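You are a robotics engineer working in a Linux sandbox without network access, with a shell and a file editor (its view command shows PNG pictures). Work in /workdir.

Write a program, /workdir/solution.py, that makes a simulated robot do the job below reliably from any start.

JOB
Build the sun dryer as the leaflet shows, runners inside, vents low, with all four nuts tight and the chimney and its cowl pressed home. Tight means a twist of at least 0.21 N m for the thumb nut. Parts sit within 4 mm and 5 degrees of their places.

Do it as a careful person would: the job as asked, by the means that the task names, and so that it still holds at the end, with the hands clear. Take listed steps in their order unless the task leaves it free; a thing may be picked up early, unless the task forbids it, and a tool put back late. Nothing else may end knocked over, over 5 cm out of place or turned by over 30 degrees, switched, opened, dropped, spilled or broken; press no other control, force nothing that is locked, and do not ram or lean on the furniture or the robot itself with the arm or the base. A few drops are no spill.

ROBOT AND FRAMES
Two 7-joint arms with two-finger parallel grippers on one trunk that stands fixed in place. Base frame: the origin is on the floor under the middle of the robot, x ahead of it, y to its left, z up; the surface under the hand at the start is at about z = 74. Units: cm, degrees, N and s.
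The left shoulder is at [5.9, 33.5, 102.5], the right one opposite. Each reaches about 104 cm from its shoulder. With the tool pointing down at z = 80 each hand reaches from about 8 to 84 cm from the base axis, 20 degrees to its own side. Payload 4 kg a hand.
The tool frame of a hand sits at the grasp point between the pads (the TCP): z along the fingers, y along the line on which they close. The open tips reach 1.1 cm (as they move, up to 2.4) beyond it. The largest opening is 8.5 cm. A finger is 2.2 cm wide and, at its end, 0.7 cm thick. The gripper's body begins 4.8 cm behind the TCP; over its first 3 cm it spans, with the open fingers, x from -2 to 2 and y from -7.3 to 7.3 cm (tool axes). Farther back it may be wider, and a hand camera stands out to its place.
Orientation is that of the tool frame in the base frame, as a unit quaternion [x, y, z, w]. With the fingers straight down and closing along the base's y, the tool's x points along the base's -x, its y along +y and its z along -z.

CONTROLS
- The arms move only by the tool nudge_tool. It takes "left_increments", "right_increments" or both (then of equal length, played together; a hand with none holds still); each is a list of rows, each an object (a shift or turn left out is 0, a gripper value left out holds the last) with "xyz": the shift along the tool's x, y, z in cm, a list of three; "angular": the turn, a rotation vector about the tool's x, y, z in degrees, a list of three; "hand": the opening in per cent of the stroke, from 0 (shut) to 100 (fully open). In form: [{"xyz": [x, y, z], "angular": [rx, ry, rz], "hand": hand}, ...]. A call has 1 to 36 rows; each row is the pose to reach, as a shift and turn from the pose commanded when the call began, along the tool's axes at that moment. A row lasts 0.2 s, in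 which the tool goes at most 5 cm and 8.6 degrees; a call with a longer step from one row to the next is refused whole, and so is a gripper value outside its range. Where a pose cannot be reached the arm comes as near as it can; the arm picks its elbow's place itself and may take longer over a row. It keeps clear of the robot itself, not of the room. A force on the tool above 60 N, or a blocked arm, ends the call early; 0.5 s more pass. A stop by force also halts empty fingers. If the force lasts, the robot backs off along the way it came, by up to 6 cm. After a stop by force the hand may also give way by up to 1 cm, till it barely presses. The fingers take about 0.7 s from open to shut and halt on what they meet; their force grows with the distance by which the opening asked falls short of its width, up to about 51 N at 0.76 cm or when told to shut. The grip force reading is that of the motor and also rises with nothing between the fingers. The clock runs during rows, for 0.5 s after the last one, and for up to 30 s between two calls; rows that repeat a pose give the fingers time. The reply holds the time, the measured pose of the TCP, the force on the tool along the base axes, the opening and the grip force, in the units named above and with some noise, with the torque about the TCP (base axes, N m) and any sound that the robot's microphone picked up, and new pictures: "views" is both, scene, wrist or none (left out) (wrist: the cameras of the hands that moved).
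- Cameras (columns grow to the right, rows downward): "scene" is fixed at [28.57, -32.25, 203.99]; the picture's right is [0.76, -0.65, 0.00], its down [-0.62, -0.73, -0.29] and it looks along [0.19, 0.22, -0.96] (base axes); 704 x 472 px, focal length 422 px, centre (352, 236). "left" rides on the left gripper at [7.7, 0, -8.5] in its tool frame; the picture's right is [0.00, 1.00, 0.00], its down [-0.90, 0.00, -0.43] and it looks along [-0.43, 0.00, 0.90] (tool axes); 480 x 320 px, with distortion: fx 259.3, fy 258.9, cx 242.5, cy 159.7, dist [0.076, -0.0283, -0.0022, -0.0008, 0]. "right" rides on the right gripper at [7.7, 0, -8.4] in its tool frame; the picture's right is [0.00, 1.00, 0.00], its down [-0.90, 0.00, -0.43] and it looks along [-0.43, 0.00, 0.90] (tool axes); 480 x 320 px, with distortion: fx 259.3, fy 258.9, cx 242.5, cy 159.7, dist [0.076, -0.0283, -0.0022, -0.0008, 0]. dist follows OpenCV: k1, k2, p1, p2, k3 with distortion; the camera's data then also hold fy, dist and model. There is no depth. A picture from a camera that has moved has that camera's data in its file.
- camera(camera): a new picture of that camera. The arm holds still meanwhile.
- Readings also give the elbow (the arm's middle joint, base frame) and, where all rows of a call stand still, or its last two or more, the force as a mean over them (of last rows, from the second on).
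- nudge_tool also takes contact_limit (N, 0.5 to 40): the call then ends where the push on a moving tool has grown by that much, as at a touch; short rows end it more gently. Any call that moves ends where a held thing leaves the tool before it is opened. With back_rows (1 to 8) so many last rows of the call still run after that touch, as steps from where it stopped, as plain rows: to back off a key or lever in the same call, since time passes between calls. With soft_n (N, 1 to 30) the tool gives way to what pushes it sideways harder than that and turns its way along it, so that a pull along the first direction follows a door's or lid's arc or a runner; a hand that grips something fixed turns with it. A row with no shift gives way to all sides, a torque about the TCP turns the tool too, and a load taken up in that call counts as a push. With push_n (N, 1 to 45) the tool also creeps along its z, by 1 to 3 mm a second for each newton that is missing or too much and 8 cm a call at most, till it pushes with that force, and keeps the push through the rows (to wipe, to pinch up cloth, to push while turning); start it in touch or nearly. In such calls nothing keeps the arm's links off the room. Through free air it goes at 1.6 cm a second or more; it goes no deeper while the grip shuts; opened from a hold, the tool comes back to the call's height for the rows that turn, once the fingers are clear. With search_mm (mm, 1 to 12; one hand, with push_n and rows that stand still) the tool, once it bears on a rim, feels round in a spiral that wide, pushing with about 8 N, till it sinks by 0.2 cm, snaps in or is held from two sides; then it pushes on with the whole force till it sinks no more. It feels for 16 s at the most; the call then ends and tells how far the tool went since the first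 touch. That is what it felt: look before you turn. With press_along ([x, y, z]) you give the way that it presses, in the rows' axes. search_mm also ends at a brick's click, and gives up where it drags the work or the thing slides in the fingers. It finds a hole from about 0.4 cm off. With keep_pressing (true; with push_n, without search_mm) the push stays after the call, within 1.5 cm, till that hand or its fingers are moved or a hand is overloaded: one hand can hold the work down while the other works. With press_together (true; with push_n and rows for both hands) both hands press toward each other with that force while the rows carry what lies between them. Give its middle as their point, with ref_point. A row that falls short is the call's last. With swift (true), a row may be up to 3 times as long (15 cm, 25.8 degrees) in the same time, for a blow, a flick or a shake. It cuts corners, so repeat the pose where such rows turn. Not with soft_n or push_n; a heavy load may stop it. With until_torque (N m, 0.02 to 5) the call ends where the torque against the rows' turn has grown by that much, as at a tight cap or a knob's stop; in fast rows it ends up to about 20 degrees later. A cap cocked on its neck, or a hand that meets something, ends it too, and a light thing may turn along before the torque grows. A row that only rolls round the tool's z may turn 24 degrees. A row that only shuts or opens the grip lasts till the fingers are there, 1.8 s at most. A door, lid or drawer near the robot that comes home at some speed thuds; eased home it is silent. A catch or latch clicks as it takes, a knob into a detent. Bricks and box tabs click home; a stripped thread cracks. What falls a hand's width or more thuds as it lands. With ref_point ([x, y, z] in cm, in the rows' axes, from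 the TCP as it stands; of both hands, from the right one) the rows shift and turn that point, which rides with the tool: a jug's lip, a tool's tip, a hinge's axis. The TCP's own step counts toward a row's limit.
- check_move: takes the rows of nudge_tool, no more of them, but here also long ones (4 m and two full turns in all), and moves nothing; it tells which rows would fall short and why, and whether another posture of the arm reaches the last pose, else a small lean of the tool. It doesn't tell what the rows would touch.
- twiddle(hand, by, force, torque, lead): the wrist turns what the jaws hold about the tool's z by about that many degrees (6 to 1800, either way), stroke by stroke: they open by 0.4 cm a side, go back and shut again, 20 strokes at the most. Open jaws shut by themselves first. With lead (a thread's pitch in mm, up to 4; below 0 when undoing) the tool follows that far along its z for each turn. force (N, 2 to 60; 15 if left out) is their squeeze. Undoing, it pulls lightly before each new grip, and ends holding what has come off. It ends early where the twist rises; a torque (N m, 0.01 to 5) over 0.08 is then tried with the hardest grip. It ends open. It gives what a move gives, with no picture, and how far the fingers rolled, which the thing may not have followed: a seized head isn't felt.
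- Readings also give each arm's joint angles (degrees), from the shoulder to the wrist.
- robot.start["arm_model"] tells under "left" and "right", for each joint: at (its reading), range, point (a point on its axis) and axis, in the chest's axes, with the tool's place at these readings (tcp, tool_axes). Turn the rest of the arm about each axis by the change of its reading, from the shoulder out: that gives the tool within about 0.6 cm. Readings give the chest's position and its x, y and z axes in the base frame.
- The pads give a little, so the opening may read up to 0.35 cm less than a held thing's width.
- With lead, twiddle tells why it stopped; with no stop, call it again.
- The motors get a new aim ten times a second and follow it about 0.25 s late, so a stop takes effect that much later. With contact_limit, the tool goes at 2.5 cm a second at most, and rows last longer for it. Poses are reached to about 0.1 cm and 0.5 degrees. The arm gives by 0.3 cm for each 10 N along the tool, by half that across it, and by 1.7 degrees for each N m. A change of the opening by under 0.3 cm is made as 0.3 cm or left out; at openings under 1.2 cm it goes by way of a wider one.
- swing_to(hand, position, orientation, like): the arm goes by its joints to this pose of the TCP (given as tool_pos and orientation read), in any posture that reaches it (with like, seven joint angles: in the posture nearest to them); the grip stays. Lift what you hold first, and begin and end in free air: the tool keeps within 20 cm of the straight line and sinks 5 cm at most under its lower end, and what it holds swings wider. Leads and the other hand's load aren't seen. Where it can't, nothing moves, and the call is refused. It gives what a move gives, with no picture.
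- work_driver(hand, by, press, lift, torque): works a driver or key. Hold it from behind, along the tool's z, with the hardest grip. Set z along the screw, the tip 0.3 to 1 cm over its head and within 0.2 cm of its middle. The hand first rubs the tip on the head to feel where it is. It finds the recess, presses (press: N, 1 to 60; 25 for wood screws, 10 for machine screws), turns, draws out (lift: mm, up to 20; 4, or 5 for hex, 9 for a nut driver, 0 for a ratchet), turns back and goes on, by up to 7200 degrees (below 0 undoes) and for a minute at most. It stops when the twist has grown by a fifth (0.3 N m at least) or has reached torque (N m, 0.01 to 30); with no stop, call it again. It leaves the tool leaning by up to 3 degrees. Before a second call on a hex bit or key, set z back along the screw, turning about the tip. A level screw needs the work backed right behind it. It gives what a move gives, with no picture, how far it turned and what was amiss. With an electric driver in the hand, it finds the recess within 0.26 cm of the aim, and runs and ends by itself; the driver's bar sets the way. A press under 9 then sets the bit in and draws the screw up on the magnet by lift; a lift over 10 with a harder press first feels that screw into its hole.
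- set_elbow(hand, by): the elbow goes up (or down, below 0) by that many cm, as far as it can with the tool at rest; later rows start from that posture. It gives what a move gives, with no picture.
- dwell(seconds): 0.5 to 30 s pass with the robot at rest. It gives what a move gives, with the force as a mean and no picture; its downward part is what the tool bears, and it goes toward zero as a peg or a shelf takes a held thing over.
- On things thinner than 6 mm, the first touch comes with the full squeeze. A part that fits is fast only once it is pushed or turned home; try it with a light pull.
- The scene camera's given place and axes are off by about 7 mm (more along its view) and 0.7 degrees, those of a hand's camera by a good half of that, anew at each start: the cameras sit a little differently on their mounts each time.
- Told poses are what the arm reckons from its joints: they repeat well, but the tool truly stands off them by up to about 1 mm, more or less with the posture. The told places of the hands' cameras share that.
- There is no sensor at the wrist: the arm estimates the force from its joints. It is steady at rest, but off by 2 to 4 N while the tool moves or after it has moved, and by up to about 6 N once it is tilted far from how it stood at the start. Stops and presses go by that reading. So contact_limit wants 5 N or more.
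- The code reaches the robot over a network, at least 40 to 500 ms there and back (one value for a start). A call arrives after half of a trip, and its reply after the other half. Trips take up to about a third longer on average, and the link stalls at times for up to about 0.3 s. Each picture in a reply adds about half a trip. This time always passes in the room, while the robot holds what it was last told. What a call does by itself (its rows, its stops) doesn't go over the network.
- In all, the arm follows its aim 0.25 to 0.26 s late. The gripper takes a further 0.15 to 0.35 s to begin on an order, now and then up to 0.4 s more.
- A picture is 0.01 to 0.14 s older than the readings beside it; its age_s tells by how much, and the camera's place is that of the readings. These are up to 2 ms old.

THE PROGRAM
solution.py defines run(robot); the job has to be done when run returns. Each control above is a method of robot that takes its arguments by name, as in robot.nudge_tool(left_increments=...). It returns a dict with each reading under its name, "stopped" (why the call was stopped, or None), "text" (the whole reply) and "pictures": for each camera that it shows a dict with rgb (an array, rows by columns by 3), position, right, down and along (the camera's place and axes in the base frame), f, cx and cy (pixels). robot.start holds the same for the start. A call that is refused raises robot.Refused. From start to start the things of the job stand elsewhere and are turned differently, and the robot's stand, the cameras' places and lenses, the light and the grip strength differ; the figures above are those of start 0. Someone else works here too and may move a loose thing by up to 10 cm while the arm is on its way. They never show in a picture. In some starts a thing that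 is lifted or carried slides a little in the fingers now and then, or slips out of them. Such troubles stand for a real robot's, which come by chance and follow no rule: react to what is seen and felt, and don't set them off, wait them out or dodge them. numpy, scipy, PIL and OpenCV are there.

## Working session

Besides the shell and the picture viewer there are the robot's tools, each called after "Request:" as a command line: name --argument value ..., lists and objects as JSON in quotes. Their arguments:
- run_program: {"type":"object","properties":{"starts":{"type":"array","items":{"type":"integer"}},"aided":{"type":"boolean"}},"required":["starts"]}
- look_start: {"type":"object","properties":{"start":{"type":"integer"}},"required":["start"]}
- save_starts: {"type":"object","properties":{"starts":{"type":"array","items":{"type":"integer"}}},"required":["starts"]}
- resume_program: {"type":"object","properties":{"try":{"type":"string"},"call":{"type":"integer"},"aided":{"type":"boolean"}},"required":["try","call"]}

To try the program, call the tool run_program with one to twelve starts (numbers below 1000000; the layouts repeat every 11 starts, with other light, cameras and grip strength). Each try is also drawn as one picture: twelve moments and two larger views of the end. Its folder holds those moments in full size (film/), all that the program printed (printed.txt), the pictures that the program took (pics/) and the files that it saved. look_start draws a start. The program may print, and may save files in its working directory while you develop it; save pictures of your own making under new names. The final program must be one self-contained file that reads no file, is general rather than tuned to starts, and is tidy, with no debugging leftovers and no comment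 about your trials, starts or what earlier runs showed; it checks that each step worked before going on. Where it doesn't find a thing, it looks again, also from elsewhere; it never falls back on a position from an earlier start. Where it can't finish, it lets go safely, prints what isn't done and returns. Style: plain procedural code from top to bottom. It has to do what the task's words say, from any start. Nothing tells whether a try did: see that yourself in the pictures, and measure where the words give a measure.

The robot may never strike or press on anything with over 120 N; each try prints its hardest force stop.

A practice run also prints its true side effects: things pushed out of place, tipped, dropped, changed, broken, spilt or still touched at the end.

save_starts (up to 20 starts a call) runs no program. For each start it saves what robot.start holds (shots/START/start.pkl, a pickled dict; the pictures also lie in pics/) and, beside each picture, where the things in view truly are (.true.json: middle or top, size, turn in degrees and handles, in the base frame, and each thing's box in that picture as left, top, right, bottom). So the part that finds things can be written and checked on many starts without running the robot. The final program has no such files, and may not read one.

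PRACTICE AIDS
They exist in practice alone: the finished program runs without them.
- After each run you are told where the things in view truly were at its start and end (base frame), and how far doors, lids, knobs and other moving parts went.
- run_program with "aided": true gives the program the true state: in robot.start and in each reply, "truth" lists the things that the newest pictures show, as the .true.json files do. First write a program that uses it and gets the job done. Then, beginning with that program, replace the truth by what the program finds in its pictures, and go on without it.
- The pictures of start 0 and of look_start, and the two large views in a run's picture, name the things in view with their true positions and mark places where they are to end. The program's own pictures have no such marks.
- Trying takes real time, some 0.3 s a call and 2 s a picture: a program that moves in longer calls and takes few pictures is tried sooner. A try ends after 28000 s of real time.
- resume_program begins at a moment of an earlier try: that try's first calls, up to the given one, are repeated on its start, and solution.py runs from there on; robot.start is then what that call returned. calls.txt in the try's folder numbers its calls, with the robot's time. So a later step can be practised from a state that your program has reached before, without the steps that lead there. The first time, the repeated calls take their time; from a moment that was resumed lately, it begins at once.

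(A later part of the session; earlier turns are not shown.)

```bash
cd /workdir && cat dev/src/70_handling* dev/src/75_placing*
```

```text
# ---------------------------------------------------------------- taking and handing over

IN_FINGERS = (0.3, 0.02, 0.3, 0.15, 2, 0.15)  # how far a thing may be from where it was gripped


def look_before_grasp(hand, thing, grasp):
    """Hovers at the grasp and takes a shot."""
    pick = as_taken(thing) @ grasp.pose
    height = 12 if thing["kind"] in FLAT_PARTS else 7
    if way_out(thing, pick)[2] > 0.9:
        hover, _ = overhead(hand, pick, pick[2, 3] + height, None)
    else:
        hover = pick @ shift(0, 0, -height)
    if hover is None:
        raise Trouble(f"the {thing['kind']} is out of reach")
    roomy = (width for width in (FULL_OPENING, 6.5) if all(clearance(hand, raised(hover, up), width) > 1.5 for up in (0, 4, 8)))
    travel(hand, hover, next(roomy, grasp.opening))
    return photo(hand)


def grip(hand, thing, grasp):
    """Closes the fingers on the thing, which has just been measured."""
    aim = as_taken(thing) @ grasp.pose
    goal, back = shift((where(thing) - as_taken(thing))[:3, 3] * [1, 1, 0]) @ aim, way_out(thing, aim)
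    down = aim @ shift(0, max(room_beside(hand, thing, grasp))[1], 0)
    move(hand, shift(3.4 * back) @ down, step=1.5, width=grasp.opening)
    if move(hand, down, step=0.45, contact_limit=9) and apart(tool_pose(hand), down)[0] > 0.4:
        move(hand, shift(4 * back) @ tool_pose(hand))
        raise Trouble(f"the fingers met something on their way to the {thing['kind']}")
    if apart(tool_pose(hand), goal)[0] > 0.12:
        move(hand, goal, step=0.3)
    off = inv(tool_pose(hand)) @ goal
    gripped = set_opening(hand, 0)
    if not grasp.width - 0.4 < gripped < grasp.opening - 2 * grasp.play + 0.3:
        set_opening(hand, grasp.opening)
        move(hand, shift(4 * back) @ tool_pose(hand))
        raise Trouble(f"the fingers closed to {gripped} cm on the {thing['kind']}")
    thing.update(hand=hand, pose=twist(untwist(off) * [1, 0, 1, 0, 1, 0]) @ inv(grasp.settled), width=grasp.width, watched=[])


def draw_rack_nearer(wall):
    """If the other walls are hard to reach, slides and turns their rack a little by the wall that is held."""
    rack, hand = wall["rack"], wall["hand"]
    load = [thing for thing in S["things"] if thing.get("rack") is rack and thing is not wall] + [rack]
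    if len(load) < 2 or rack.get("drawn"):
        return
    centre, choices = rack["pose"][:3, 3], []
    for pull, yaw in itertools.product((0, 1.5, 3), range(-20, 21, 5)):
        moves = [shift(centre - share * pull * X) @ turn(Z, share * yaw) @ shift(-centre) for share in (0.5, 1)]
        last = {**load[-2], "pose": shift(0.7, 0, 0) @ moves[1] @ load[-2]["pose"]}
        cost = min(pick_cost(side, last, grasp) for side in HANDS for grasp in grasps(last["kind"]))
        cost += (pull > 0 or yaw != 0) * (2 + pull / 4 + abs(yaw) / 20) + 0.2 * strain(hand, [step @ tool_pose(hand) for step in moves])
        choices.append((cost, moves))
    for cost, moves in sorted(choices, key=lambda choice: choice[0]):
        if cost == np.inf or np.allclose(moves[1], np.eye(4)):
            return
        if all(gap_between(step @ where(a), a["shape"], where(b), b["shape"]) > 0.8
               for step in moves for a in load + [wall] for b in without(S["things"], load + [wall])):
            before = tool_pose(hand)
            move(hand, moves[1] @ before, step=0.25, degrees=1.2, contact_limit=15)
            for thing in load:
                thing.update(pose=tool_pose(hand) @ inv(before) @ thing["pose"], drawn=True)
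            return


def lowest_point(thing):
    return apply(where(thing), thing["shape"]["points"])[:, 2].min()


def lift(thing, floor):
    """Lifts a thing that has been gripped clear of the height at which it lay."""
    racked = "rack" in thing
    if racked and thing["kind"] != "post":
        draw_rack_nearer(thing)
    thing["taken from"] = where(thing), thing.pop("rack", None)
    rise = 3.6 * where(thing)[:3, 2] if racked else (3.6 + max(0, floor - lowest_point(thing))) * Z
    move(thing["hand"], shift(rise) @ tool_pose(thing["hand"]), step=0.9)
    check_grip(thing)


def still_held(thing):
    return opening_of(thing["hand"]) > thing["width"] - 0.35


def check_grip(thing):
    if not still_held(thing):
        raise Trouble(f"the {thing['kind']} has left the fingers")


def pick_up(thing, hand, grasp):
    """Measures the thing from close by and, if it is where it was taken to be, grips and lifts it."""
    thing["failed"] = thing.get("failed", []) + [(hand, grasp)]
    shots, expected = [look_before_grasp(hand, thing, grasp)], thing["pose"]
    measure(shots, thing)
    log('pre-grasp',thing['kind'],'%.2f'%thing['seen'],thing['shown'],untwist(inv(expected)@thing['pose'])*K6)
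    if thing["seen"] < (0.8 if "wall" in thing["kind"] else 0.65):
        thing["pose"] = expected
        shots += filter(None, [look_at([thing], middle_of([thing]), [hand], (22, 30), (45, 60), shots)])
        measure(shots, thing)
        log('second look %.2f'%thing['seen'],thing['shown'],untwist(inv(expected)@thing['pose'])*K6)
        if thing["seen"] < 0.6:
            thing["pose"] = expected
            find_again(thing, middle_of([thing]), shots)
            raise Trouble(f"the {thing['kind']} was not where it had been")
        look_before_grasp(hand, thing, grasp)
    if pick_cost(hand, thing, grasp) == np.inf or apart(thing["pose"], expected)[1] > 45:
        raise Trouble(f"the {thing['kind']} has to be taken in another way")
    floor = lowest_point(thing)
    grip(hand, thing, grasp)
    thing["failed"].pop()
    lift(thing, floor)


def follow_slide(shots, thing):
    """Finds how the thing sits in the fingers, even if it has slid or turned in them; a stray wall may also be the other way round."""
    pads = shift(0, 0, finger_tip(thing["width"]) - 1)
    others = without(S["things"], [thing])
    middle = shift(0, 0, WALL_HEIGHT / 2)
    flips = [0 * X, X, Y, Z] if "stray" in thing and "wall" in thing["kind"] else [0 * X]
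    trials = []
    for pitch, x, z in itertools.product(sorted(range(-42, 43, 7), key=abs), (0, -0.8, 0.8), (0, 0.8, -0.8)):
        for flip in flips:
            pose = shift(x, 0, z) @ pads @ turn(Y, pitch) @ inv(pads) @ thing["pose"] @ middle @ turn(flip, 180) @ inv(middle)
            trials.append({**thing, "pose": pose})
            fit(shots, [([trials[-1]], IN_FINGERS)], others, (10, 7, 4, 3, 2, 1.5))
        if trials[0]["seen"] > 0.75 or (abs(pitch) > 7 and max(trial["seen"] for trial in trials) > 0.7):
            break
    thing.update(max(trials, key=lambda trial: merit(trial) + 6 * (trial is trials[0])))


def hand_over(thing, task):
    """Passes the thing to the other hand in the air, for a grasp that is of more use."""
    giver, taker, hold = thing["hand"], OTHER[thing["hand"]], inv(thing["pose"])
    way = exchange(thing, giver, hold, thing["width"], takeovers(thing, task))
    if not way:
        raise Trouble(f"the {thing['kind']} cannot be handed over")
    grasp = way[2]
    log('HANDOVER',thing['kind'],giver,'%.1f'%way[0],angle(hold[:3,2],grasp.pose[:3,2]))
    if not parked(taker):
        park(taker)
    travel(giver, meeting(thing, giver, hold, thing["width"], grasp)[1] @ hold)
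    check_grip(thing)
    if thing["kind"] not in SMALL_PARTS:
        follow_slide([photo(giver), *filter(None, [look_at([thing], middle_of([thing]), [taker], dips=(0, 25, 50))])], thing)
        log('shown %.2f'%thing['seen'],untwist(thing['pose']@hold)*K6)
        if apart(inv(thing["pose"]), hold)[0] > 1.5 or apart(inv(thing["pose"]), hold)[1] > 12:
            return
    travel(taker, where(thing) @ grasp.pose @ shift(0, 0, -STANDOFF), FULL_OPENING, make_way=False)
    shots, before = [photo(taker)], thing["pose"]
    fit(shots, [([thing], (0.3, 0.3, 0.3, 0.5, 1.5, 0.5))], S["things"], (9, 7, 5, 3, 2, 1.5))
    log('offered %.2f'%thing['seen'],thing['shown'],untwist(thing['pose']@inv(before))*K6)
    check_grip(thing)
    width = thing["width"]
    try:
        grip(taker, thing, grasp)
    except Trouble:
        move(taker, tool_pose(taker) @ shift(0, 0, -STANDOFF))
        raise
    set_opening(giver, width + SPARE)
    move(giver, tool_pose(giver) @ shift(0, 0, -4), step=1.0)
    move(giver, tool_pose(giver) @ shift(0, 0, 4 - STANDOFF))
    check_grip(thing)
    park(giver)


def withdraw(hand, width):
    set_opening(hand, width)
    move(hand, shift(-2 * tool_pose(hand)[:3, 2] + 3 * Z) @ tool_pose(hand), step=1.5)


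def let_go(thing):
    hand = thing["hand"]
    thing.update(pose=where(thing), hand=None)
    withdraw(hand, thing["width"] + SPARE)


# ---------------------------------------------------------------- placing

HOVER = 3.0  # how far over its entry a part is held to be measured
DRYER = (0.1, 0.1, 0.04, 0.05, 0.05, 0.3)
SEATED = 0.25  # how far above its place a part may end
PROUD = {"nut": 0.55, "chimney": 0.2, "cowl": 0.15}  # how far above it these rest till they are turned or pressed home
NUT_TORQUE, NUT_TIGHT, THREAD_PITCH, PRESS_FORCE = 0.4, 0.28, 0.1, 45


def built():
    return [thing for thing in S["things"] if thing.get("placed")]


def measure_dryer(shots, groups):
    """Measures where the dryer stands, as the first shot's hand reckons it, together with other groups of things."""
    fit(shots, [(built(), DRYER)] + groups, S["things"], (8, 6, 4, 3, 2, 1.5), (0.1, 0.1, 0.1, 0.2, 0.2, 0.2))
    if share_seen(built()) < 0.4:
        log('dryer seen',share_seen(built()))
        search_near(built(), shots)
        raise Trouble("the dryer was not where it had been")


def measure_in_hand(thing, host, target):
    """Measures how the thing sits in the fingers and where the dryer stands, with the other hand looking on."""
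    hand = thing["hand"]
    shots = [photo(hand)]
    if thing["kind"] != "nut":
        middle = (middle_of([thing]) + target[:3, 3]) / 2
        shots += filter(None, [look_at([thing, host], middle, [OTHER[hand]], dips=(25, 40, 55), taken=thing["watched"])])
        thing["watched"] += shots[1:]
    check_grip(thing)
    inner = [part for part in built() if part["kind"] in ("heat plate", "screen")]
    for shot in shots:
        shot["disregard"] = built() if shot is shots[0] and len(shots) > 1 and thing["kind"] in FLAT_PARTS else inner
    expected = thing["pose"]
    log('' if (before:=(thing["pose"], host["pose"])) else '',end='')
    follow_slide(shots, thing)
    measure_dryer(shots, [([thing], IN_FINGERS)] + [([host], (0.05, 0.05, 0.03, 0.3, 0.3, 0.2))] * (host is not S["base"]))
    log('in hand',len(shots),'%.2f'%thing['seen'],thing['shown'],untwist(thing['pose']@inv(before[0]))*K6,'host %.2f all %.2f'%(host['seen'],share_seen(built())),untwist(inv(before[1])@host['pose'])*K6)
    if thing["seen"] < 0.45 and thing["shown"] > 40:
        raise Trouble(f"it is not to be seen how the {thing['kind']} sits in the fingers")
    if apart(thing["pose"], expected)[1] > 12:
        raise Trouble(f"the {thing['kind']} has turned in the fingers")


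def has_swung(thing):
    """Whether a large part has caught and turned in the fingers, as the other hand sees it. It will then keep off that end."""
    if thing["kind"] in ("post", *SMALL_PARTS) or not thing["watched"]:
        return False
    shot, before, upright = photo(OTHER[thing["hand"]]), thing["pose"], where(thing)[:3, 2]
    shot["wobble"] = thing["watched"][-1]["wobble"]
    follow_slide([shot], thing)
    log('peek %.2f'%thing['seen'],untwist(thing['pose']@inv(before))*K6)
    if thing["seen"] < 0.5 or apart(thing["pose"], before)[1] < 1.4:
        thing["pose"] = before
        return False
    thing["aside"] = shift(0.1 * unit((where(thing)[:3, 2] - upright) * [1, 1, 0])) @ thing.get("aside", np.eye(4))
    return True


def height_over(thing, target):
    return (where(thing) - target)[2, 3]


def press(hand, force, rows=2, **options):
    down = tool_pose(hand)[:3, :3].T @ -Z
    return command("nudge_tool", **{hand + "_increments": [{}] * rows}, push_n=force, press_along=down.tolist(), **options)


def lower(thing, target, entry):
    """Lowers the thing into its place; a small one feels for the way in if it catches."""
    hand = thing["hand"]
    goal = thing.get("aside", np.eye(4)) @ target @ inv(thing["pose"])
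    caught = move(hand, raised(goal, entry + 0.5), step=0.5, contact_limit=9)
    caught = caught or move(hand, raised(goal, max(entry - 1.3, 0.1)), step=0.2, contact_limit=7) or has_swung(thing)
    if not caught and move(hand, raised(goal, -0.1), step=0.5, contact_limit=9) and height_over(thing, target) > 1:
        move(hand, raised(goal, -0.1), step=0.3, contact_limit=7)
    check_grip(thing)
    log('lowered',caught,untwist(inv(target)@where(thing))*K6)
    if height_over(thing, target) > SEATED and thing["kind"] in ("post", *SMALL_PARTS):
        press(hand, 14, search_mm=3)
        log('searched',untwist(inv(target)@where(thing))*K6)
    if height_over(thing, target) > SEATED:
        move(hand, raised(tool_pose(hand), entry + HOVER - height_over(thing, target)), step=1.0)
        raise Trouble(f"the {thing['kind']} did not go in")


def confirm(thing, target, hand):
    """Checks in a picture or two that the thing, let go, sits in its place; it then counts as built in."""
    shots, leeway = [photo(hand)], (0.35, 0.35, 0.65 if thing["kind"] in FLAT_PARTS else 0.35)
    for _ in range(2):
        thing["pose"] = target @ turn(Z, heading(inv(target) @ thing["pose"]))
        fit(shots, [([thing], (0.2, 0.2, 0.2, 1, 1, 2))], S["things"], (6, 4, 3, 2, 1.5))
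        log('placed %.2f'%thing['seen'],thing['shown'],untwist(inv(target)@where(thing))*K6)
        if thing["seen"] > 0.5 and (np.abs(thing["pose"] - target)[:3, 3] < leeway).all() and tipped(thing) < 3:
            thing.update(placed=True, pose=frame(np.r_[thing["pose"][:2, 3], target[2, 3]], Z, thing["pose"][:3, 0]))
            return
        shots += filter(None, [look_at([thing], middle_of([thing]), [hand], (22, 30), (45, 60), shots)])
    raise Trouble(f"the {thing['kind']} does not sit right")


def reach_down(point, width):
    """Brings the better placed hand, fingers down, to where its finger tips are at the point. Gives that hand."""
    options = []
    for hand, yaw in itertools.product(HANDS, range(0, 360, 30)):
        pose = shift(point + finger_tip(width) * Z) @ turn(Z, yaw) @ DOWN
        cost = strain(hand, [pose, raised(pose, -3)])
        if cost < np.inf and not crosses(hand, pose):
            roll = best_posture(hand, pose)[0][6] - reading(hand, "joint angles")[6]
            options.append((cost + apart(pose, tool_pose(hand))[0] / 20 + abs(roll) / 90, hand, pose))
    if not options:
        raise Trouble("the place is out of reach from above")
    _, hand, pose = min(options, key=lambda option: option[0])
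    if not parked(OTHER[hand]):
        park(OTHER[hand])
    travel(hand, pose, width)
    return hand


def twist_borne(hand):
    """Grips hard, turns on a little and gives the twist that this takes."""
    idle = command("dwell", seconds=0.5)[hand + "_wrist_torque"][2]
    set_opening(hand, 0)
    return command("nudge_tool", **{hand + "_increments": [{"angular": [0, 0, 3]}] * 4})[hand + "_wrist_torque"][2] - idle


def spin_nut(hand, nut, degrees):
    """Turns the nut by up to so many degrees and keeps count of them. Gives the reason if it stopped early."""
    sign = int(np.sign(degrees))
    reply = command("twiddle", hand=hand, by=degrees, lead=10 * sign * THREAD_PITCH, torque=NUT_TORQUE if sign > 0 else 2 * NUT_TORQUE)
    nut["turned"] = nut.get("turned", 0) + sign * abs(reply["fingers rolled"])
    return reply["stopped"]


def tighten(nut):
    """Turns a nut that has been set on its stud, from straight above, till it bears the twist."""
    width = GRIPS["nut"][2]
    hand = reach_down(nut["pose"][:3, 3] + 4 * Z, width + SPARE)
    measure_dryer([photo(hand)], [([nut], (0.1, 0.1, 0.1, 0.1, 0.1, 20))])
    log('nut seen %.2f'%nut['seen'],nut['pose'][:3,3])
    goal = frame(nut["pose"][:3, 3] + (0.45 + finger_tip(width)) * Z, -Z, tool_pose(hand)[:3, 0])
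    if move(hand, goal, step=0.45, contact_limit=9):
        withdraw(hand, width + SPARE)
        raise Trouble("the fingers met something on their way to the nut")
    for _ in range(6):
        stopped = spin_nut(hand, nut, 1080)
        if opening_of(hand) < width - 0.5:
            nut.update(placed=False, turned=0)
            break
        if stopped and twist_borne(hand) > NUT_TIGHT:
            if nut["turned"] > 0.6 * 360 * nut["proud"] / THREAD_PITCH:
                nut["pose"] = raised(frame(nut["pose"][:3, 3], Z, tool_pose(hand)[:3, 0]), -nut.pop("proud"))
                break
            spin_nut(hand, nut, -360)  # it bound too early, so it sits askew on the thread
    withdraw(hand, width + SPARE)
    if "proud" in nut:
        raise Trouble("the nut did not come tight")


def press_home(thing):
    """Presses on a push fit from above, with a finger on either side of its middle, till it is heard to snap in."""
    if "snap" not in S["heard"]:
        top = apply(thing["pose"], thing["shape"]["points"])[:, 2].max()
        hand = reach_down(np.r_[thing["pose"][:2, 3], top + 2.5], 2.1)
        above = tool_pose(hand)
        if not move(hand, raised(above, -4.5), step=0.3, contact_limit=6):
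            thing["placed"] = False
        elif "snap" not in S["heard"]:
            press(hand, PRESS_FORCE, rows=8)
        follow(hand, [above, raised(above, 3)])
    if "snap" not in S["heard"]:
        raise Trouble(f"the {thing['kind']} did not snap in")
    thing["pose"] = raised(thing["pose"], -thing.pop("proud"))
```

```bash
cd /workdir && cat dev/src/80_steps* dev/src/50_arm*
```

```text
# ---------------------------------------------------------------- the job

def corner_places(z):
    return [shift(SOCKET_X * x, SOCKET_Y * y, z) @ turn(Z, 90 * i) for i, (x, y) in enumerate(CORNERS)]


# The leaflet's steps: the part, what takes it, its places on that, and how far it goes in.
STEPS = (
    ("post", "base", corner_places(0), TENON),
    ("end wall", "base", [shift(SOCKET_X * x, 0, 0) @ turn(Z, 90 * x) for x in (1, -1)], WALL_HEIGHT),
    ("vented wall", "base", [shift(0, SOCKET_Y * y, 0) for y in (1, -1)], WALL_HEIGHT),
    ("heat plate", "base", [np.eye(4)], WALL_HEIGHT),
    ("screen", "base", [shift(0, 0, RUNNER_TOP)], WALL_HEIGHT - RUNNER_TOP),
    ("screen", "base", [shift(0, 0, RUNNER_TOP + SCREEN_HEIGHT)], WALL_HEIGHT - RUNNER_TOP - SCREEN_HEIGHT),
    ("lid", "base", [shift(0, 0, WALL_HEIGHT)], STUD),
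    ("nut", "base", corner_places(WALL_HEIGHT + LID_THICKNESS), STUD - LID_THICKNESS),
    ("chimney", "lid", [shift(LID_HOLES, 0, LID_THICKNESS)], SPIGOT),
    ("thermometer", "lid", [shift(-LID_HOLES, 0, LID_THICKNESS - STEM)], STEM),
    ("cowl", "chimney", [shift(0, 0, CHIMNEY_HEIGHT - PLUG)], PLUG),
)
REPEATS = {"post": 360, "end wall": 360, "vented wall": 180, "heat plate": 180, "screen": 180, "lid": 360}  # the rest are round
STEEPEST = {"post": 95, "nut": 32, "chimney": 95, "cowl": 22, "thermometer": 32}  # how far the hand may lean as it puts these in
TRIES = 6


def loose(kind):
    return [thing for thing in S["things"] if thing["kind"] == kind and not thing.get("placed")]


def fetch(kind, task):
    """Gets a part of this kind into a hand, if possible in such a way that it can go straight to its place."""
    if not loose(kind) and not search_table(kind):
        raise Trouble(f"no {kind} is to be found")
    parts = [part for part in loose(kind) if "stray" in part] or loose(kind)[:1 if "wall" in kind else None]
    for plan in (transfer, pick_to_hand_over):
        if ways := [(way, part) for part in parts if (way := plan(part, task))]:
            way, thing = min(ways, key=lambda choice: choice[0][0])
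            log('PLAN',kind,plan.__name__,way[1],'%.1f slant %.0f'%(way[0],slant(as_taken(thing)@way[2].pose)),way[2][2:])
            pick_up(thing, *way[1:3])
            return thing
    find_again(parts[0], middle_of(parts[:1]))
    raise Trouble(f"there is no way to take the {kind} to its place")


def install(kind, host, places, entry):
    """Puts a part of this kind into one of the places."""
    proud = PROUD.get(kind, 0)
    task = {"targets": [host["pose"] @ raised(place, proud) @ turn(Z, yaw) for place in places for yaw in range(0, 360, REPEATS.get(kind, 45))],
            "rise": entry + HOVER, "steepest": STEEPEST.get(kind, 55)}
    thing = next((part for part in loose(kind) if part.get("hand")), None) or fetch(kind, task)
    for _ in range(4):
        if way := placing(thing["hand"], thing, inv(thing["pose"]), thing["width"], task, slack=10):
            break
        hand_over(thing, task)
    else:
        raise Trouble(f"the {kind} cannot be brought into a grasp that serves")
    hand, place = thing["hand"], inv(host["pose"]) @ way[1]
    travel(hand, raised(way[1] @ inv(thing["pose"]), entry - proud + HOVER))
    measure_in_hand(thing, host, way[1])
    S["heard"] = ""
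    lower(thing, host["pose"] @ place, entry - proud)
    let_go(thing)
    confirm(thing, host["pose"] @ place, hand)
    if proud:
        thing["proud"] = proud


def take_stock():
    """Looks for a thing that has left the fingers, round about where that happened."""
    for hand in HANDS:
        thing = held(hand)
        if thing and not still_held(thing):
            middle, (old_pose, rack) = middle_of([thing]), thing["taken from"]
            thing.update(hand=None, pose=old_pose, **({"rack": rack} if rack else {}))
            find_again(thing, middle)


def vacant(kind, host, places):
    taken = [thing["pose"] for thing in built() if thing["kind"] == kind and "proud" not in thing]
    return [place for place in places if all(apart(host["pose"] @ place, pose)[0] > 1.5 for pose in taken)]


def advance(kind, host, places, entry):
    """Turns or presses home the part that was put in last, if it needs that; else puts in the next one."""
    take_stock()
    unfinished = [thing for thing in built() if "proud" in thing]
    if not unfinished:
        install(kind, host, vacant(kind, host, places), entry)
    elif kind == "nut":
        tighten(unfinished[0])
    else:
        press_home(unfinished[0])


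def build(steps):
    """Does the steps in their order, as far as it can. Gives the parts that are not built in."""
    for number, (kind, host_kind, places, entry) in enumerate(steps):
        host, failures = next(thing for thing in built() if thing["kind"] == host_kind), 0
        while vacant(kind, host, places):
            try:
                advance(kind, host, places, entry)
            except Trouble as trouble:
                print(trouble)
                log('TROUBLE',trouble)
                failures += 1
                if failures == TRIES + len(places):
                    return [kind] * len(vacant(kind, host, places)) + [later[0] for later in steps[number + 1:] for _ in later[2]]
        log('STEP DONE',kind); checkpoint(str(number+len(STEPS)-len(steps)+1))
    return []


def put_away(hand):
    """Sets down what the hand still holds, where it came from, and takes the hand clear of everything."""
    thing = held(hand)
    try:
        if thing and still_held(thing):
            goal = thing["taken from"][0] @ inv(thing["pose"])
            travel(hand, raised(goal, 4))
            move(hand, goal, step=0.4, contact_limit=7)
            let_go(thing)
        park(hand)
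    except Trouble as trouble:
        print(trouble)


def run(robot):
    begin(robot)
    missing = [step[0] for step in STEPS for _ in step[2]]
    for _ in range(2):
        try:
            survey()
        except Trouble as trouble:
            print(trouble)
        else:
            log('SURVEY DONE'); inventory(); checkpoint('0')
            missing = build(STEPS)
            break
    for hand in HANDS:
        put_away(hand)
    print("Not built in: " + ", ".join(missing) if missing else "The sun dryer is built.")
# ---------------------------------------------------------------- the arms

JOINT_LIMITS = np.array([175, 126, 175, 145, 175, 117, 175.0])
MIRROR = {"left": np.eye(4), "right": np.diag([1.0, -1, 1, 1])}


def learn_arms(start):
    """Takes the shoulder's place and the links' lengths from the arm model; the right arm mirrors the left."""
    model = start["arm_model"]["left"]
    points = np.array(model["point"])
    S["shoulder"] = points[0] * [1, 1, 0] + np.array(start["chest position"]) + points[1] * Z
    S["links"] = [np.linalg.norm(a - b) for a, b in ((points[1], points[3]), (points[3], points[5]), (points[5], model["tcp"]))]


def spin(axis, degrees):
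    return Rotation.from_rotvec(np.outer(degrees, axis), degrees=True).as_matrix()


def forward(hand, joints):
    """Tool poses for rows of joint angles, and the shoulder, elbow, wrist and TCP for each."""
    q = np.atleast_2d(joints)
    upper = spin(Z, -q[:, 0]) @ spin(Y, q[:, 1])
    fore = upper @ spin(Z, q[:, 2]) @ spin(Y, q[:, 3])
    tool = fore @ spin(Z, q[:, 4]) @ spin(Y, q[:, 5]) @ spin(Z, q[:, 6] + 180)
    links = [np.tile(S["shoulder"], (len(q), 1))] + [length * axes[:, :, 2] for length, axes in zip(S["links"], (upper, fore, tool))]
    line = np.cumsum(np.stack(links, 1), 1)
    poses = np.tile(np.eye(4), (len(q), 1, 1))
    poses[:, :3, :3], poses[:, :3, 3] = tool, line[:, 3]
    return MIRROR[hand] @ poses @ MIRROR[hand], line @ MIRROR[hand][:3, :3]


@functools.lru_cache(maxsize=20000)
def postures(hand, entries):
    """Joint angles that reach the pose with these entries, for a range of elbow places, and how awkward each is."""
    pose = MIRROR[hand] @ np.reshape(entries, (4, 4)) @ MIRROR[hand]
    upper, fore, tool = S["links"]
    to_wrist = pose[:3, 3] - tool * pose[:3, 2] - S["shoulder"]
    reach = np.linalg.norm(to_wrist)
    if not 25 < reach < upper + fore - 0.6:
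        return np.zeros((0, 7)), np.zeros(0)
    bend = np.degrees(np.arccos((reach ** 2 - upper ** 2 - fore ** 2) / (2 * upper * fore)))
    lift = np.arccos((upper ** 2 + reach ** 2 - fore ** 2) / (2 * upper * reach))
    up, inward, ahead = frame(np.zeros(3), to_wrist, Z)[:3, :3].T
    swivel = np.arange(-10, 76, 5.0)
    elbow = np.cos(lift) * ahead + np.sin(lift) * (np.outer(np.cos(np.radians(swivel)), up) - np.outer(np.sin(np.radians(swivel)), inward))
    q1, q2 = -np.degrees(np.arctan2(elbow[:, 1], elbow[:, 0])), np.degrees(np.arccos(elbow[:, 2]))
    axes = spin(Z, -q1) @ spin(Y, q2)
    forearm = np.einsum("nji,nj->ni", axes, to_wrist - upper * elbow)
    q3, q4 = np.degrees(np.arctan2(forearm[:, 1], forearm[:, 0])), np.full(len(swivel), bend)
    wrist = (axes @ spin(Z, q3) @ spin(Y, q4)).transpose(0, 2, 1) @ pose[:3, :3] @ np.diag([-1, -1, 1])
    q = np.c_[q1, q2, q3, q4, np.degrees(np.c_[np.arctan2(wrist[:, 1, 2], wrist[:, 0, 2]), np.arccos(wrist[:, 2, 2].clip(-1, 1)),
                                               np.arctan2(wrist[:, 2, 1], -wrist[:, 2, 0])])]
    room = np.c_[JOINT_LIMITS - np.abs(q), q[:, 5] - 5, q[:, 3] - 5]
    cost = ((swivel - 10) / 40) ** 2 + (np.maximum(0, 1 - room / [25, 20, 25, 20, 40, 20, 45, 25, 30]) ** 2).sum(1) * 3
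    cost += max(0, (16 + np.degrees(lift) - angle(to_wrist, Z)) / 10) ** 2  # an upright upper arm may flip over
    fine = (room > 5).all(1)
    return q[fine], cost[fine]


def best_posture(hand, pose, near=None):
    """The easiest joint angles for the pose (close to near, if given) and their cost; None if it is out of reach."""
    q, cost = postures(hand, tuple(pose.round(4).flat))
    if near is not None and len(q):
        cost = cost + 1e3 * (np.abs(q - near).max(1) > 100)
    return (q[cost.argmin()], cost.min()) if len(q) and cost.min() < 1e3 else (None, np.inf)


def strain(hand, poses):
    """How awkward the arm is at worst along these neighbouring poses; infinite where it cannot follow them."""
    q, worst = None, 0
    for pose in poses:
        q, cost = best_posture(hand, pose, q)
        worst = max(worst, cost)
        if q is None:
            break
    return worst


def command(name, **arguments):
    try:
        reply = getattr(S["robot"], name)(**arguments)
    except S["robot"].Refused as refusal:
        raise Trouble(f"{name} was refused: {refusal}") from None
    if "left_tool_pos" in reply:
        S["readings"] = reply
    S["heard"] += reply["text"].partition("heard:")[2].partition("\n")[0]
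    return reply


def reading(hand, name):
    return np.array(S["readings"][f"{hand}_{name}"], float)


def opening_of(hand):
    return float(reading(hand, "grip_width"))


def tool_pose(hand):
    pose = shift(reading(hand, "tool_pos"))
    pose[:3, :3] = Rotation.from_quat(reading(hand, "orientation")).as_matrix()
    return pose


def held(hand):
    return next((thing for thing in S["things"] if thing.get("hand") == hand), None)


def where(thing):
    return tool_pose(thing["hand"]) @ thing["pose"] if thing.get("hand") else thing["pose"]


def gap_between(pose_a, shape_a, pose_b, shape_b):
    """The distance between two shapes, if it is under a few cm."""
    gap = 99
    relative = inv(pose_a) @ pose_b
    for move, mine, theirs in ((relative, shape_a, shape_b), (inv(relative), shape_b, shape_a)):
        points = apply(move, theirs["points"])
        near = ((points > mine["points"].min(0) - 4) & (points < mine["points"].max(0) + 4)).all(1)
        if near.any():
            gap = min(gap, distances(points[near], mine["solids"]).min())
    return gap


def clearance(hand, pose, width, load=None, ignore=(), with_other_hand=False):
    """The room that the hand, and a load given as (pose in the tool, shape), have at this pose."""
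    obstacles = [(where(thing), thing["shape"]) for thing in without(S["things"], ignore) if thing.get("hand") != hand]
    if with_other_hand:
        obstacles.append((tool_pose(OTHER[hand]), hand_shape(opening_of(OTHER[hand]))))
    middles = np.array([apply(place, body["bounds"][0, :3]) for place, body in obstacles])
    halves = np.array([np.abs(place[:3, :3]) @ body["bounds"][0, 3:6] for place, body in obstacles])
    gap = 99
    for place, body in [(pose, hand_shape(width))] + ([(pose @ load[0], load[1])] if load else []):
        points = apply(place, body["points"])
        low, high = points.min(0), points.max(0)
        gap = min(gap, low[2] - S["table"])
        for i in np.flatnonzero(((middles - halves < high + 3) & (middles + halves > low - 3)).all(1)):
            gap = min(gap, gap_between(place, body, *obstacles[i]))
    return gap


def room_from_other_arm(hand, joints, other_joints=None):
    """Roughly the least gap between this arm, at any of these postures, and the other one, as it stands or as given."""
    def beads(side, q):
        poses, line = forward(side, q)
        points = [line[:, i] + (line[:, i + 1] - line[:, i]) * share for i in range(3) for share in (0.25, 0.5, 0.75, 1)]
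        points += [poses[:, :3, :] @ point for point in ((6, 0, -10, 1), (4, 0, -16, 1), (0, 3.5, -5, 1), (0, -3.5, -5, 1))]
        return np.concatenate(points)
    mine, theirs = beads(hand, joints), beads(OTHER[hand], reading(OTHER[hand], "joint angles") if other_joints is None else other_joints)
    return np.linalg.norm(mine[:, None] - theirs[None], axis=2).min() - 11


def between(start, goal, step=4.0, degrees=7.5):
    """Poses in even steps along the straight way; the last is the goal."""
    distance, turned = apart(start, goal)
    count = int(max(1, np.ceil(distance / step), np.ceil(turned / degrees)))
    way = rotvec(inv(start) @ goal)
    return [shift((goal[:3, 3] - start[:3, 3]) * i / count) @ start @ turn(way, i / count) for i in range(1, count + 1)]


def follow(hand, poses, width=None, **options):
    """Runs the tool through the poses. Gives the reason if it was stopped on the way."""
    while len(poses):
        back = inv(tool_pose(hand))
        poses = [pose for a, b in zip([tool_pose(hand)] + poses, poses) for pose in between(a, b, 4.9, 8.4)]
        rows = []
        for pose in poses[:36]:
            if rows and np.linalg.norm(rotvec(back @ pose)) > 165:
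                break
            rows.append({"xyz": (back @ pose)[:3, 3].tolist(), "angular": rotvec(back @ pose).tolist()})
            if width is not None:
                rows[-1]["hand"] = float(np.clip(100 * width / FULL_OPENING, 0, 100))
        stopped = command("nudge_tool", **{hand + "_increments": rows}, **options)["stopped"]
        if stopped:
            return stopped
        poses = poses[len(rows):]
    return None


def move(hand, goal, step=4.0, degrees=7.5, **options):
    return follow(hand, between(tool_pose(hand), goal, step, degrees), **options)


def set_opening(hand, width):
    move(hand, tool_pose(hand), width=width)
    return opening_of(hand)


def joint_way(hand, start, start_joints, goal, goal_joints):
    """Tool poses in row-sized steps as the joints go evenly from one posture to the other, and those postures."""
    shares = np.linspace(0, 1, 241)
    joints = start_joints + np.outer(shares, goal_joints - start_joints)
    poses, _ = forward(hand, joints)
    slip = inv(poses[0]) @ start
    travel = np.linalg.norm(np.diff(poses[:, :3, 3], axis=0), axis=1) / 4.3
    turning = Rotation.from_matrix(poses[:-1, :3, :3].transpose(0, 2, 1) @ poses[1:, :3, :3]).magnitude() / np.radians(7.6)
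    progress = np.r_[0, np.cumsum(np.maximum(travel, turning))]
    count = int(progress[-1] + apart(poses[0], start)[0] / 2) + 1
    picks = np.minimum(np.searchsorted(progress, progress[-1] * np.arange(1, count) / count), 240)
    return [poses[i] @ twist(untwist(slip) * (1 - shares[i])) for i in picks] + [goal], joints[list(picks) + [240]]


def overhead(hand, pose, height, joints):
    """A pose above this one at that height, drawn in toward the shoulder as far as need be, and its posture."""
    if pose[2, 3] >= height:
        return pose, joints
    inward = (apply(MIRROR[hand], S["shoulder"]) - pose[:3, 3]) * [1, 1, 0]
    for pull in (0, 2, 4, 7, 10, 14):
        above = shift(unit(inward) * pull) @ raised(pose, height - pose[2, 3])
        q, _ = best_posture(hand, above, joints)
        if q is not None:
            return above, q
    return None, None


def paced(hand, poses, width, load, needed):
    """The way through the poses, with short steps where there is little room; None if there is less than needed."""
    legs, room = list(zip(poses, poses[1:])), []
    for a, b in legs:
        room.append(min(clearance(hand, pose, width, load, with_other_hand=True) for pose in between(a, b, 2.5, 5)))
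        if room[-1] < needed:
            return None
    return [pose for i, (a, b) in enumerate(legs) for pose in (between(a, b, 1.5, 4) if min(room[max(i - 1, 0):i + 2]) < 3 else [b])]


def plan_way(hand, goal, width):
    """A free way to the goal: the poses up, across and down, the posture across and the room left to the other arm."""
    start, start_joints = tool_pose(hand), reading(hand, "joint angles")
    goal_joints, _ = best_posture(hand, goal)
    if goal_joints is None:
        return None
    if start_joints[1] < 0 and abs(start_joints[2]) > 90:
        start_joints[:3] = start_joints[0] % 360 - 180, -start_joints[1], start_joints[2] % 360 - 180
    thing = held(hand)
    load = (thing["pose"], thing["shape"]) if thing else None
    room = np.array([clearance(hand, end, width, load) for end in (start, goal)])
    highest = max(start[2, 3], goal[2, 3])
    heights = [0, highest] + [z for z in S["table"] + np.arange(14, 46, 3.0) if z > highest + 1]
    for margin, height in itertools.product((2.0, 0.2), heights):
        needed = np.minimum(margin, room - 0.15)
        (first, q1), (second, q2) = overhead(hand, start, height, start_joints), overhead(hand, goal, height, goal_joints)
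        if first is None or second is None or (load and height < highest):
            continue
        across, joints = joint_way(hand, first, q1, second, q2)
        across = paced(hand, [first] + across, width, load, 2.0)
        up = across and ([] if first is start else paced(hand, [start] + between(start, first), width, load, needed[0]))
        down = across and ([] if second is goal else paced(hand, [second] + between(second, goal), width, load, needed[1]))
        if up is not None and down is not None:
            return (up, across, down), q2, room_from_other_arm(hand, np.vstack([joints, goal_joints]))
    return None


def travel(hand, goal, width=None, make_way=True):
    """Takes the tool to the goal, round everything that is known; the other arm makes way if it has to."""
    if twisted(hand) and not held(hand):
        park(hand)
    if width and width < opening_of(hand) - 0.5 and clearance(hand, goal, opening_of(hand)) < 2:
        set_opening(hand, width)
    widest = max(opening_of(hand), width or 0)
    plan = plan_way(hand, goal, widest)
    if (plan is None or plan[2] < 4) and make_way and not parked(OTHER[hand]):
        park(OTHER[hand])
        plan = plan_way(hand, goal, widest)
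    if plan is None or plan[2] < 0:
        raise Trouble(f"no free way for the {hand} hand")
    (up, across, down), posture, _ = plan
    stopped = follow(hand, up + across + down, width)
    if not stopped and not arrived(hand, goal):
        stopped = swing(hand, across[-1], posture) or follow(hand, down)
    if stopped or not arrived(hand, goal):
        raise Trouble(f"the {hand} hand did not get there ({stopped})")


def arrived(hand, goal):
    distance, turned = apart(tool_pose(hand), goal)
    return distance < 0.6 and turned < 2


def twisted(hand):
    """Whether the elbow has wandered far from where the plans take it to be."""
    planned, _ = best_posture(hand, tool_pose(hand))
    return planned is not None and abs(planned[2] - reading(hand, "joint angles")[2]) > 65


def swing(hand, goal, posture):
    return command("swing_to", hand=hand, position=goal[:3, 3].tolist(), like=posture.tolist(),
                   orientation=Rotation.from_matrix(goal[:3, :3]).as_quat().tolist())["stopped"]


def parking_place(hand):
    return apply(MIRROR[hand], (48, 46, S["table"] + 32))


def parked(hand):
    return np.linalg.norm(tool_pose(hand)[:3, 3] - parking_place(hand)) < 3


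def park(hand):
    """Puts the hand high up on its own side, turned no more than it need be."""
    roll = reading(hand, "joint angles")[6]
    choices = [shift(parking_place(hand)) @ turn(Z, yaw) @ DOWN for yaw in range(0, 360, 20)]
    choices = [(pose, *best_posture(hand, pose)) for pose in choices]
    goal = min(choices, key=lambda c: np.inf if c[1] is None else c[2] + abs(c[1][6] - roll) / 90)[0]
    plan = plan_way(hand, goal, opening_of(hand))
    if plan is None:
        move(hand, raised(tool_pose(hand), 8), contact_limit=12)
        plan = plan_way(hand, goal, opening_of(hand))
    if plan is None or follow(hand, sum(plan[0], [])) or ((twisted(hand) or not arrived(hand, goal)) and swing(hand, goal, plan[1])):
        raise Trouble(f"the {hand} hand cannot get out of the way")


def photo(hand):
    picture = command("camera", camera=hand)["pictures"][hand]
    S["last shot"][hand] = make_shot(hand, picture, {side: tool_pose(side) for side in HANDS}, {side: opening_of(side) for side in HANDS})
    return S["last shot"][hand]


def viewpoint(hand, target, distance, yaw, dip):
    """The tool pose from which the hand's camera looks at the target, heading by yaw and dip degrees downward."""
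    axes = (turn(Z, yaw) @ turn(Y, dip))[:3, :3]
    return frame(target - distance * axes[:, 0], axes[:, 0], axes[:, 1]) @ inv(S["mount"][hand])


def begin(robot):
    start = robot.start
    S.update(robot=robot, readings=start, things=[], table=74.0, heard="")
    learn_arms(start)
    S["mount"] = {hand: inv(tool_pose(hand)) @ told_pose(start["pictures"][hand]) for hand in HANDS}
    S["mount error"] = {hand: np.eye(4) for hand in HANDS}
    S["last shot"] = {}
    S["green"] = {hand: np.array([98.0, 122, 95]) for hand in HANDS}
```

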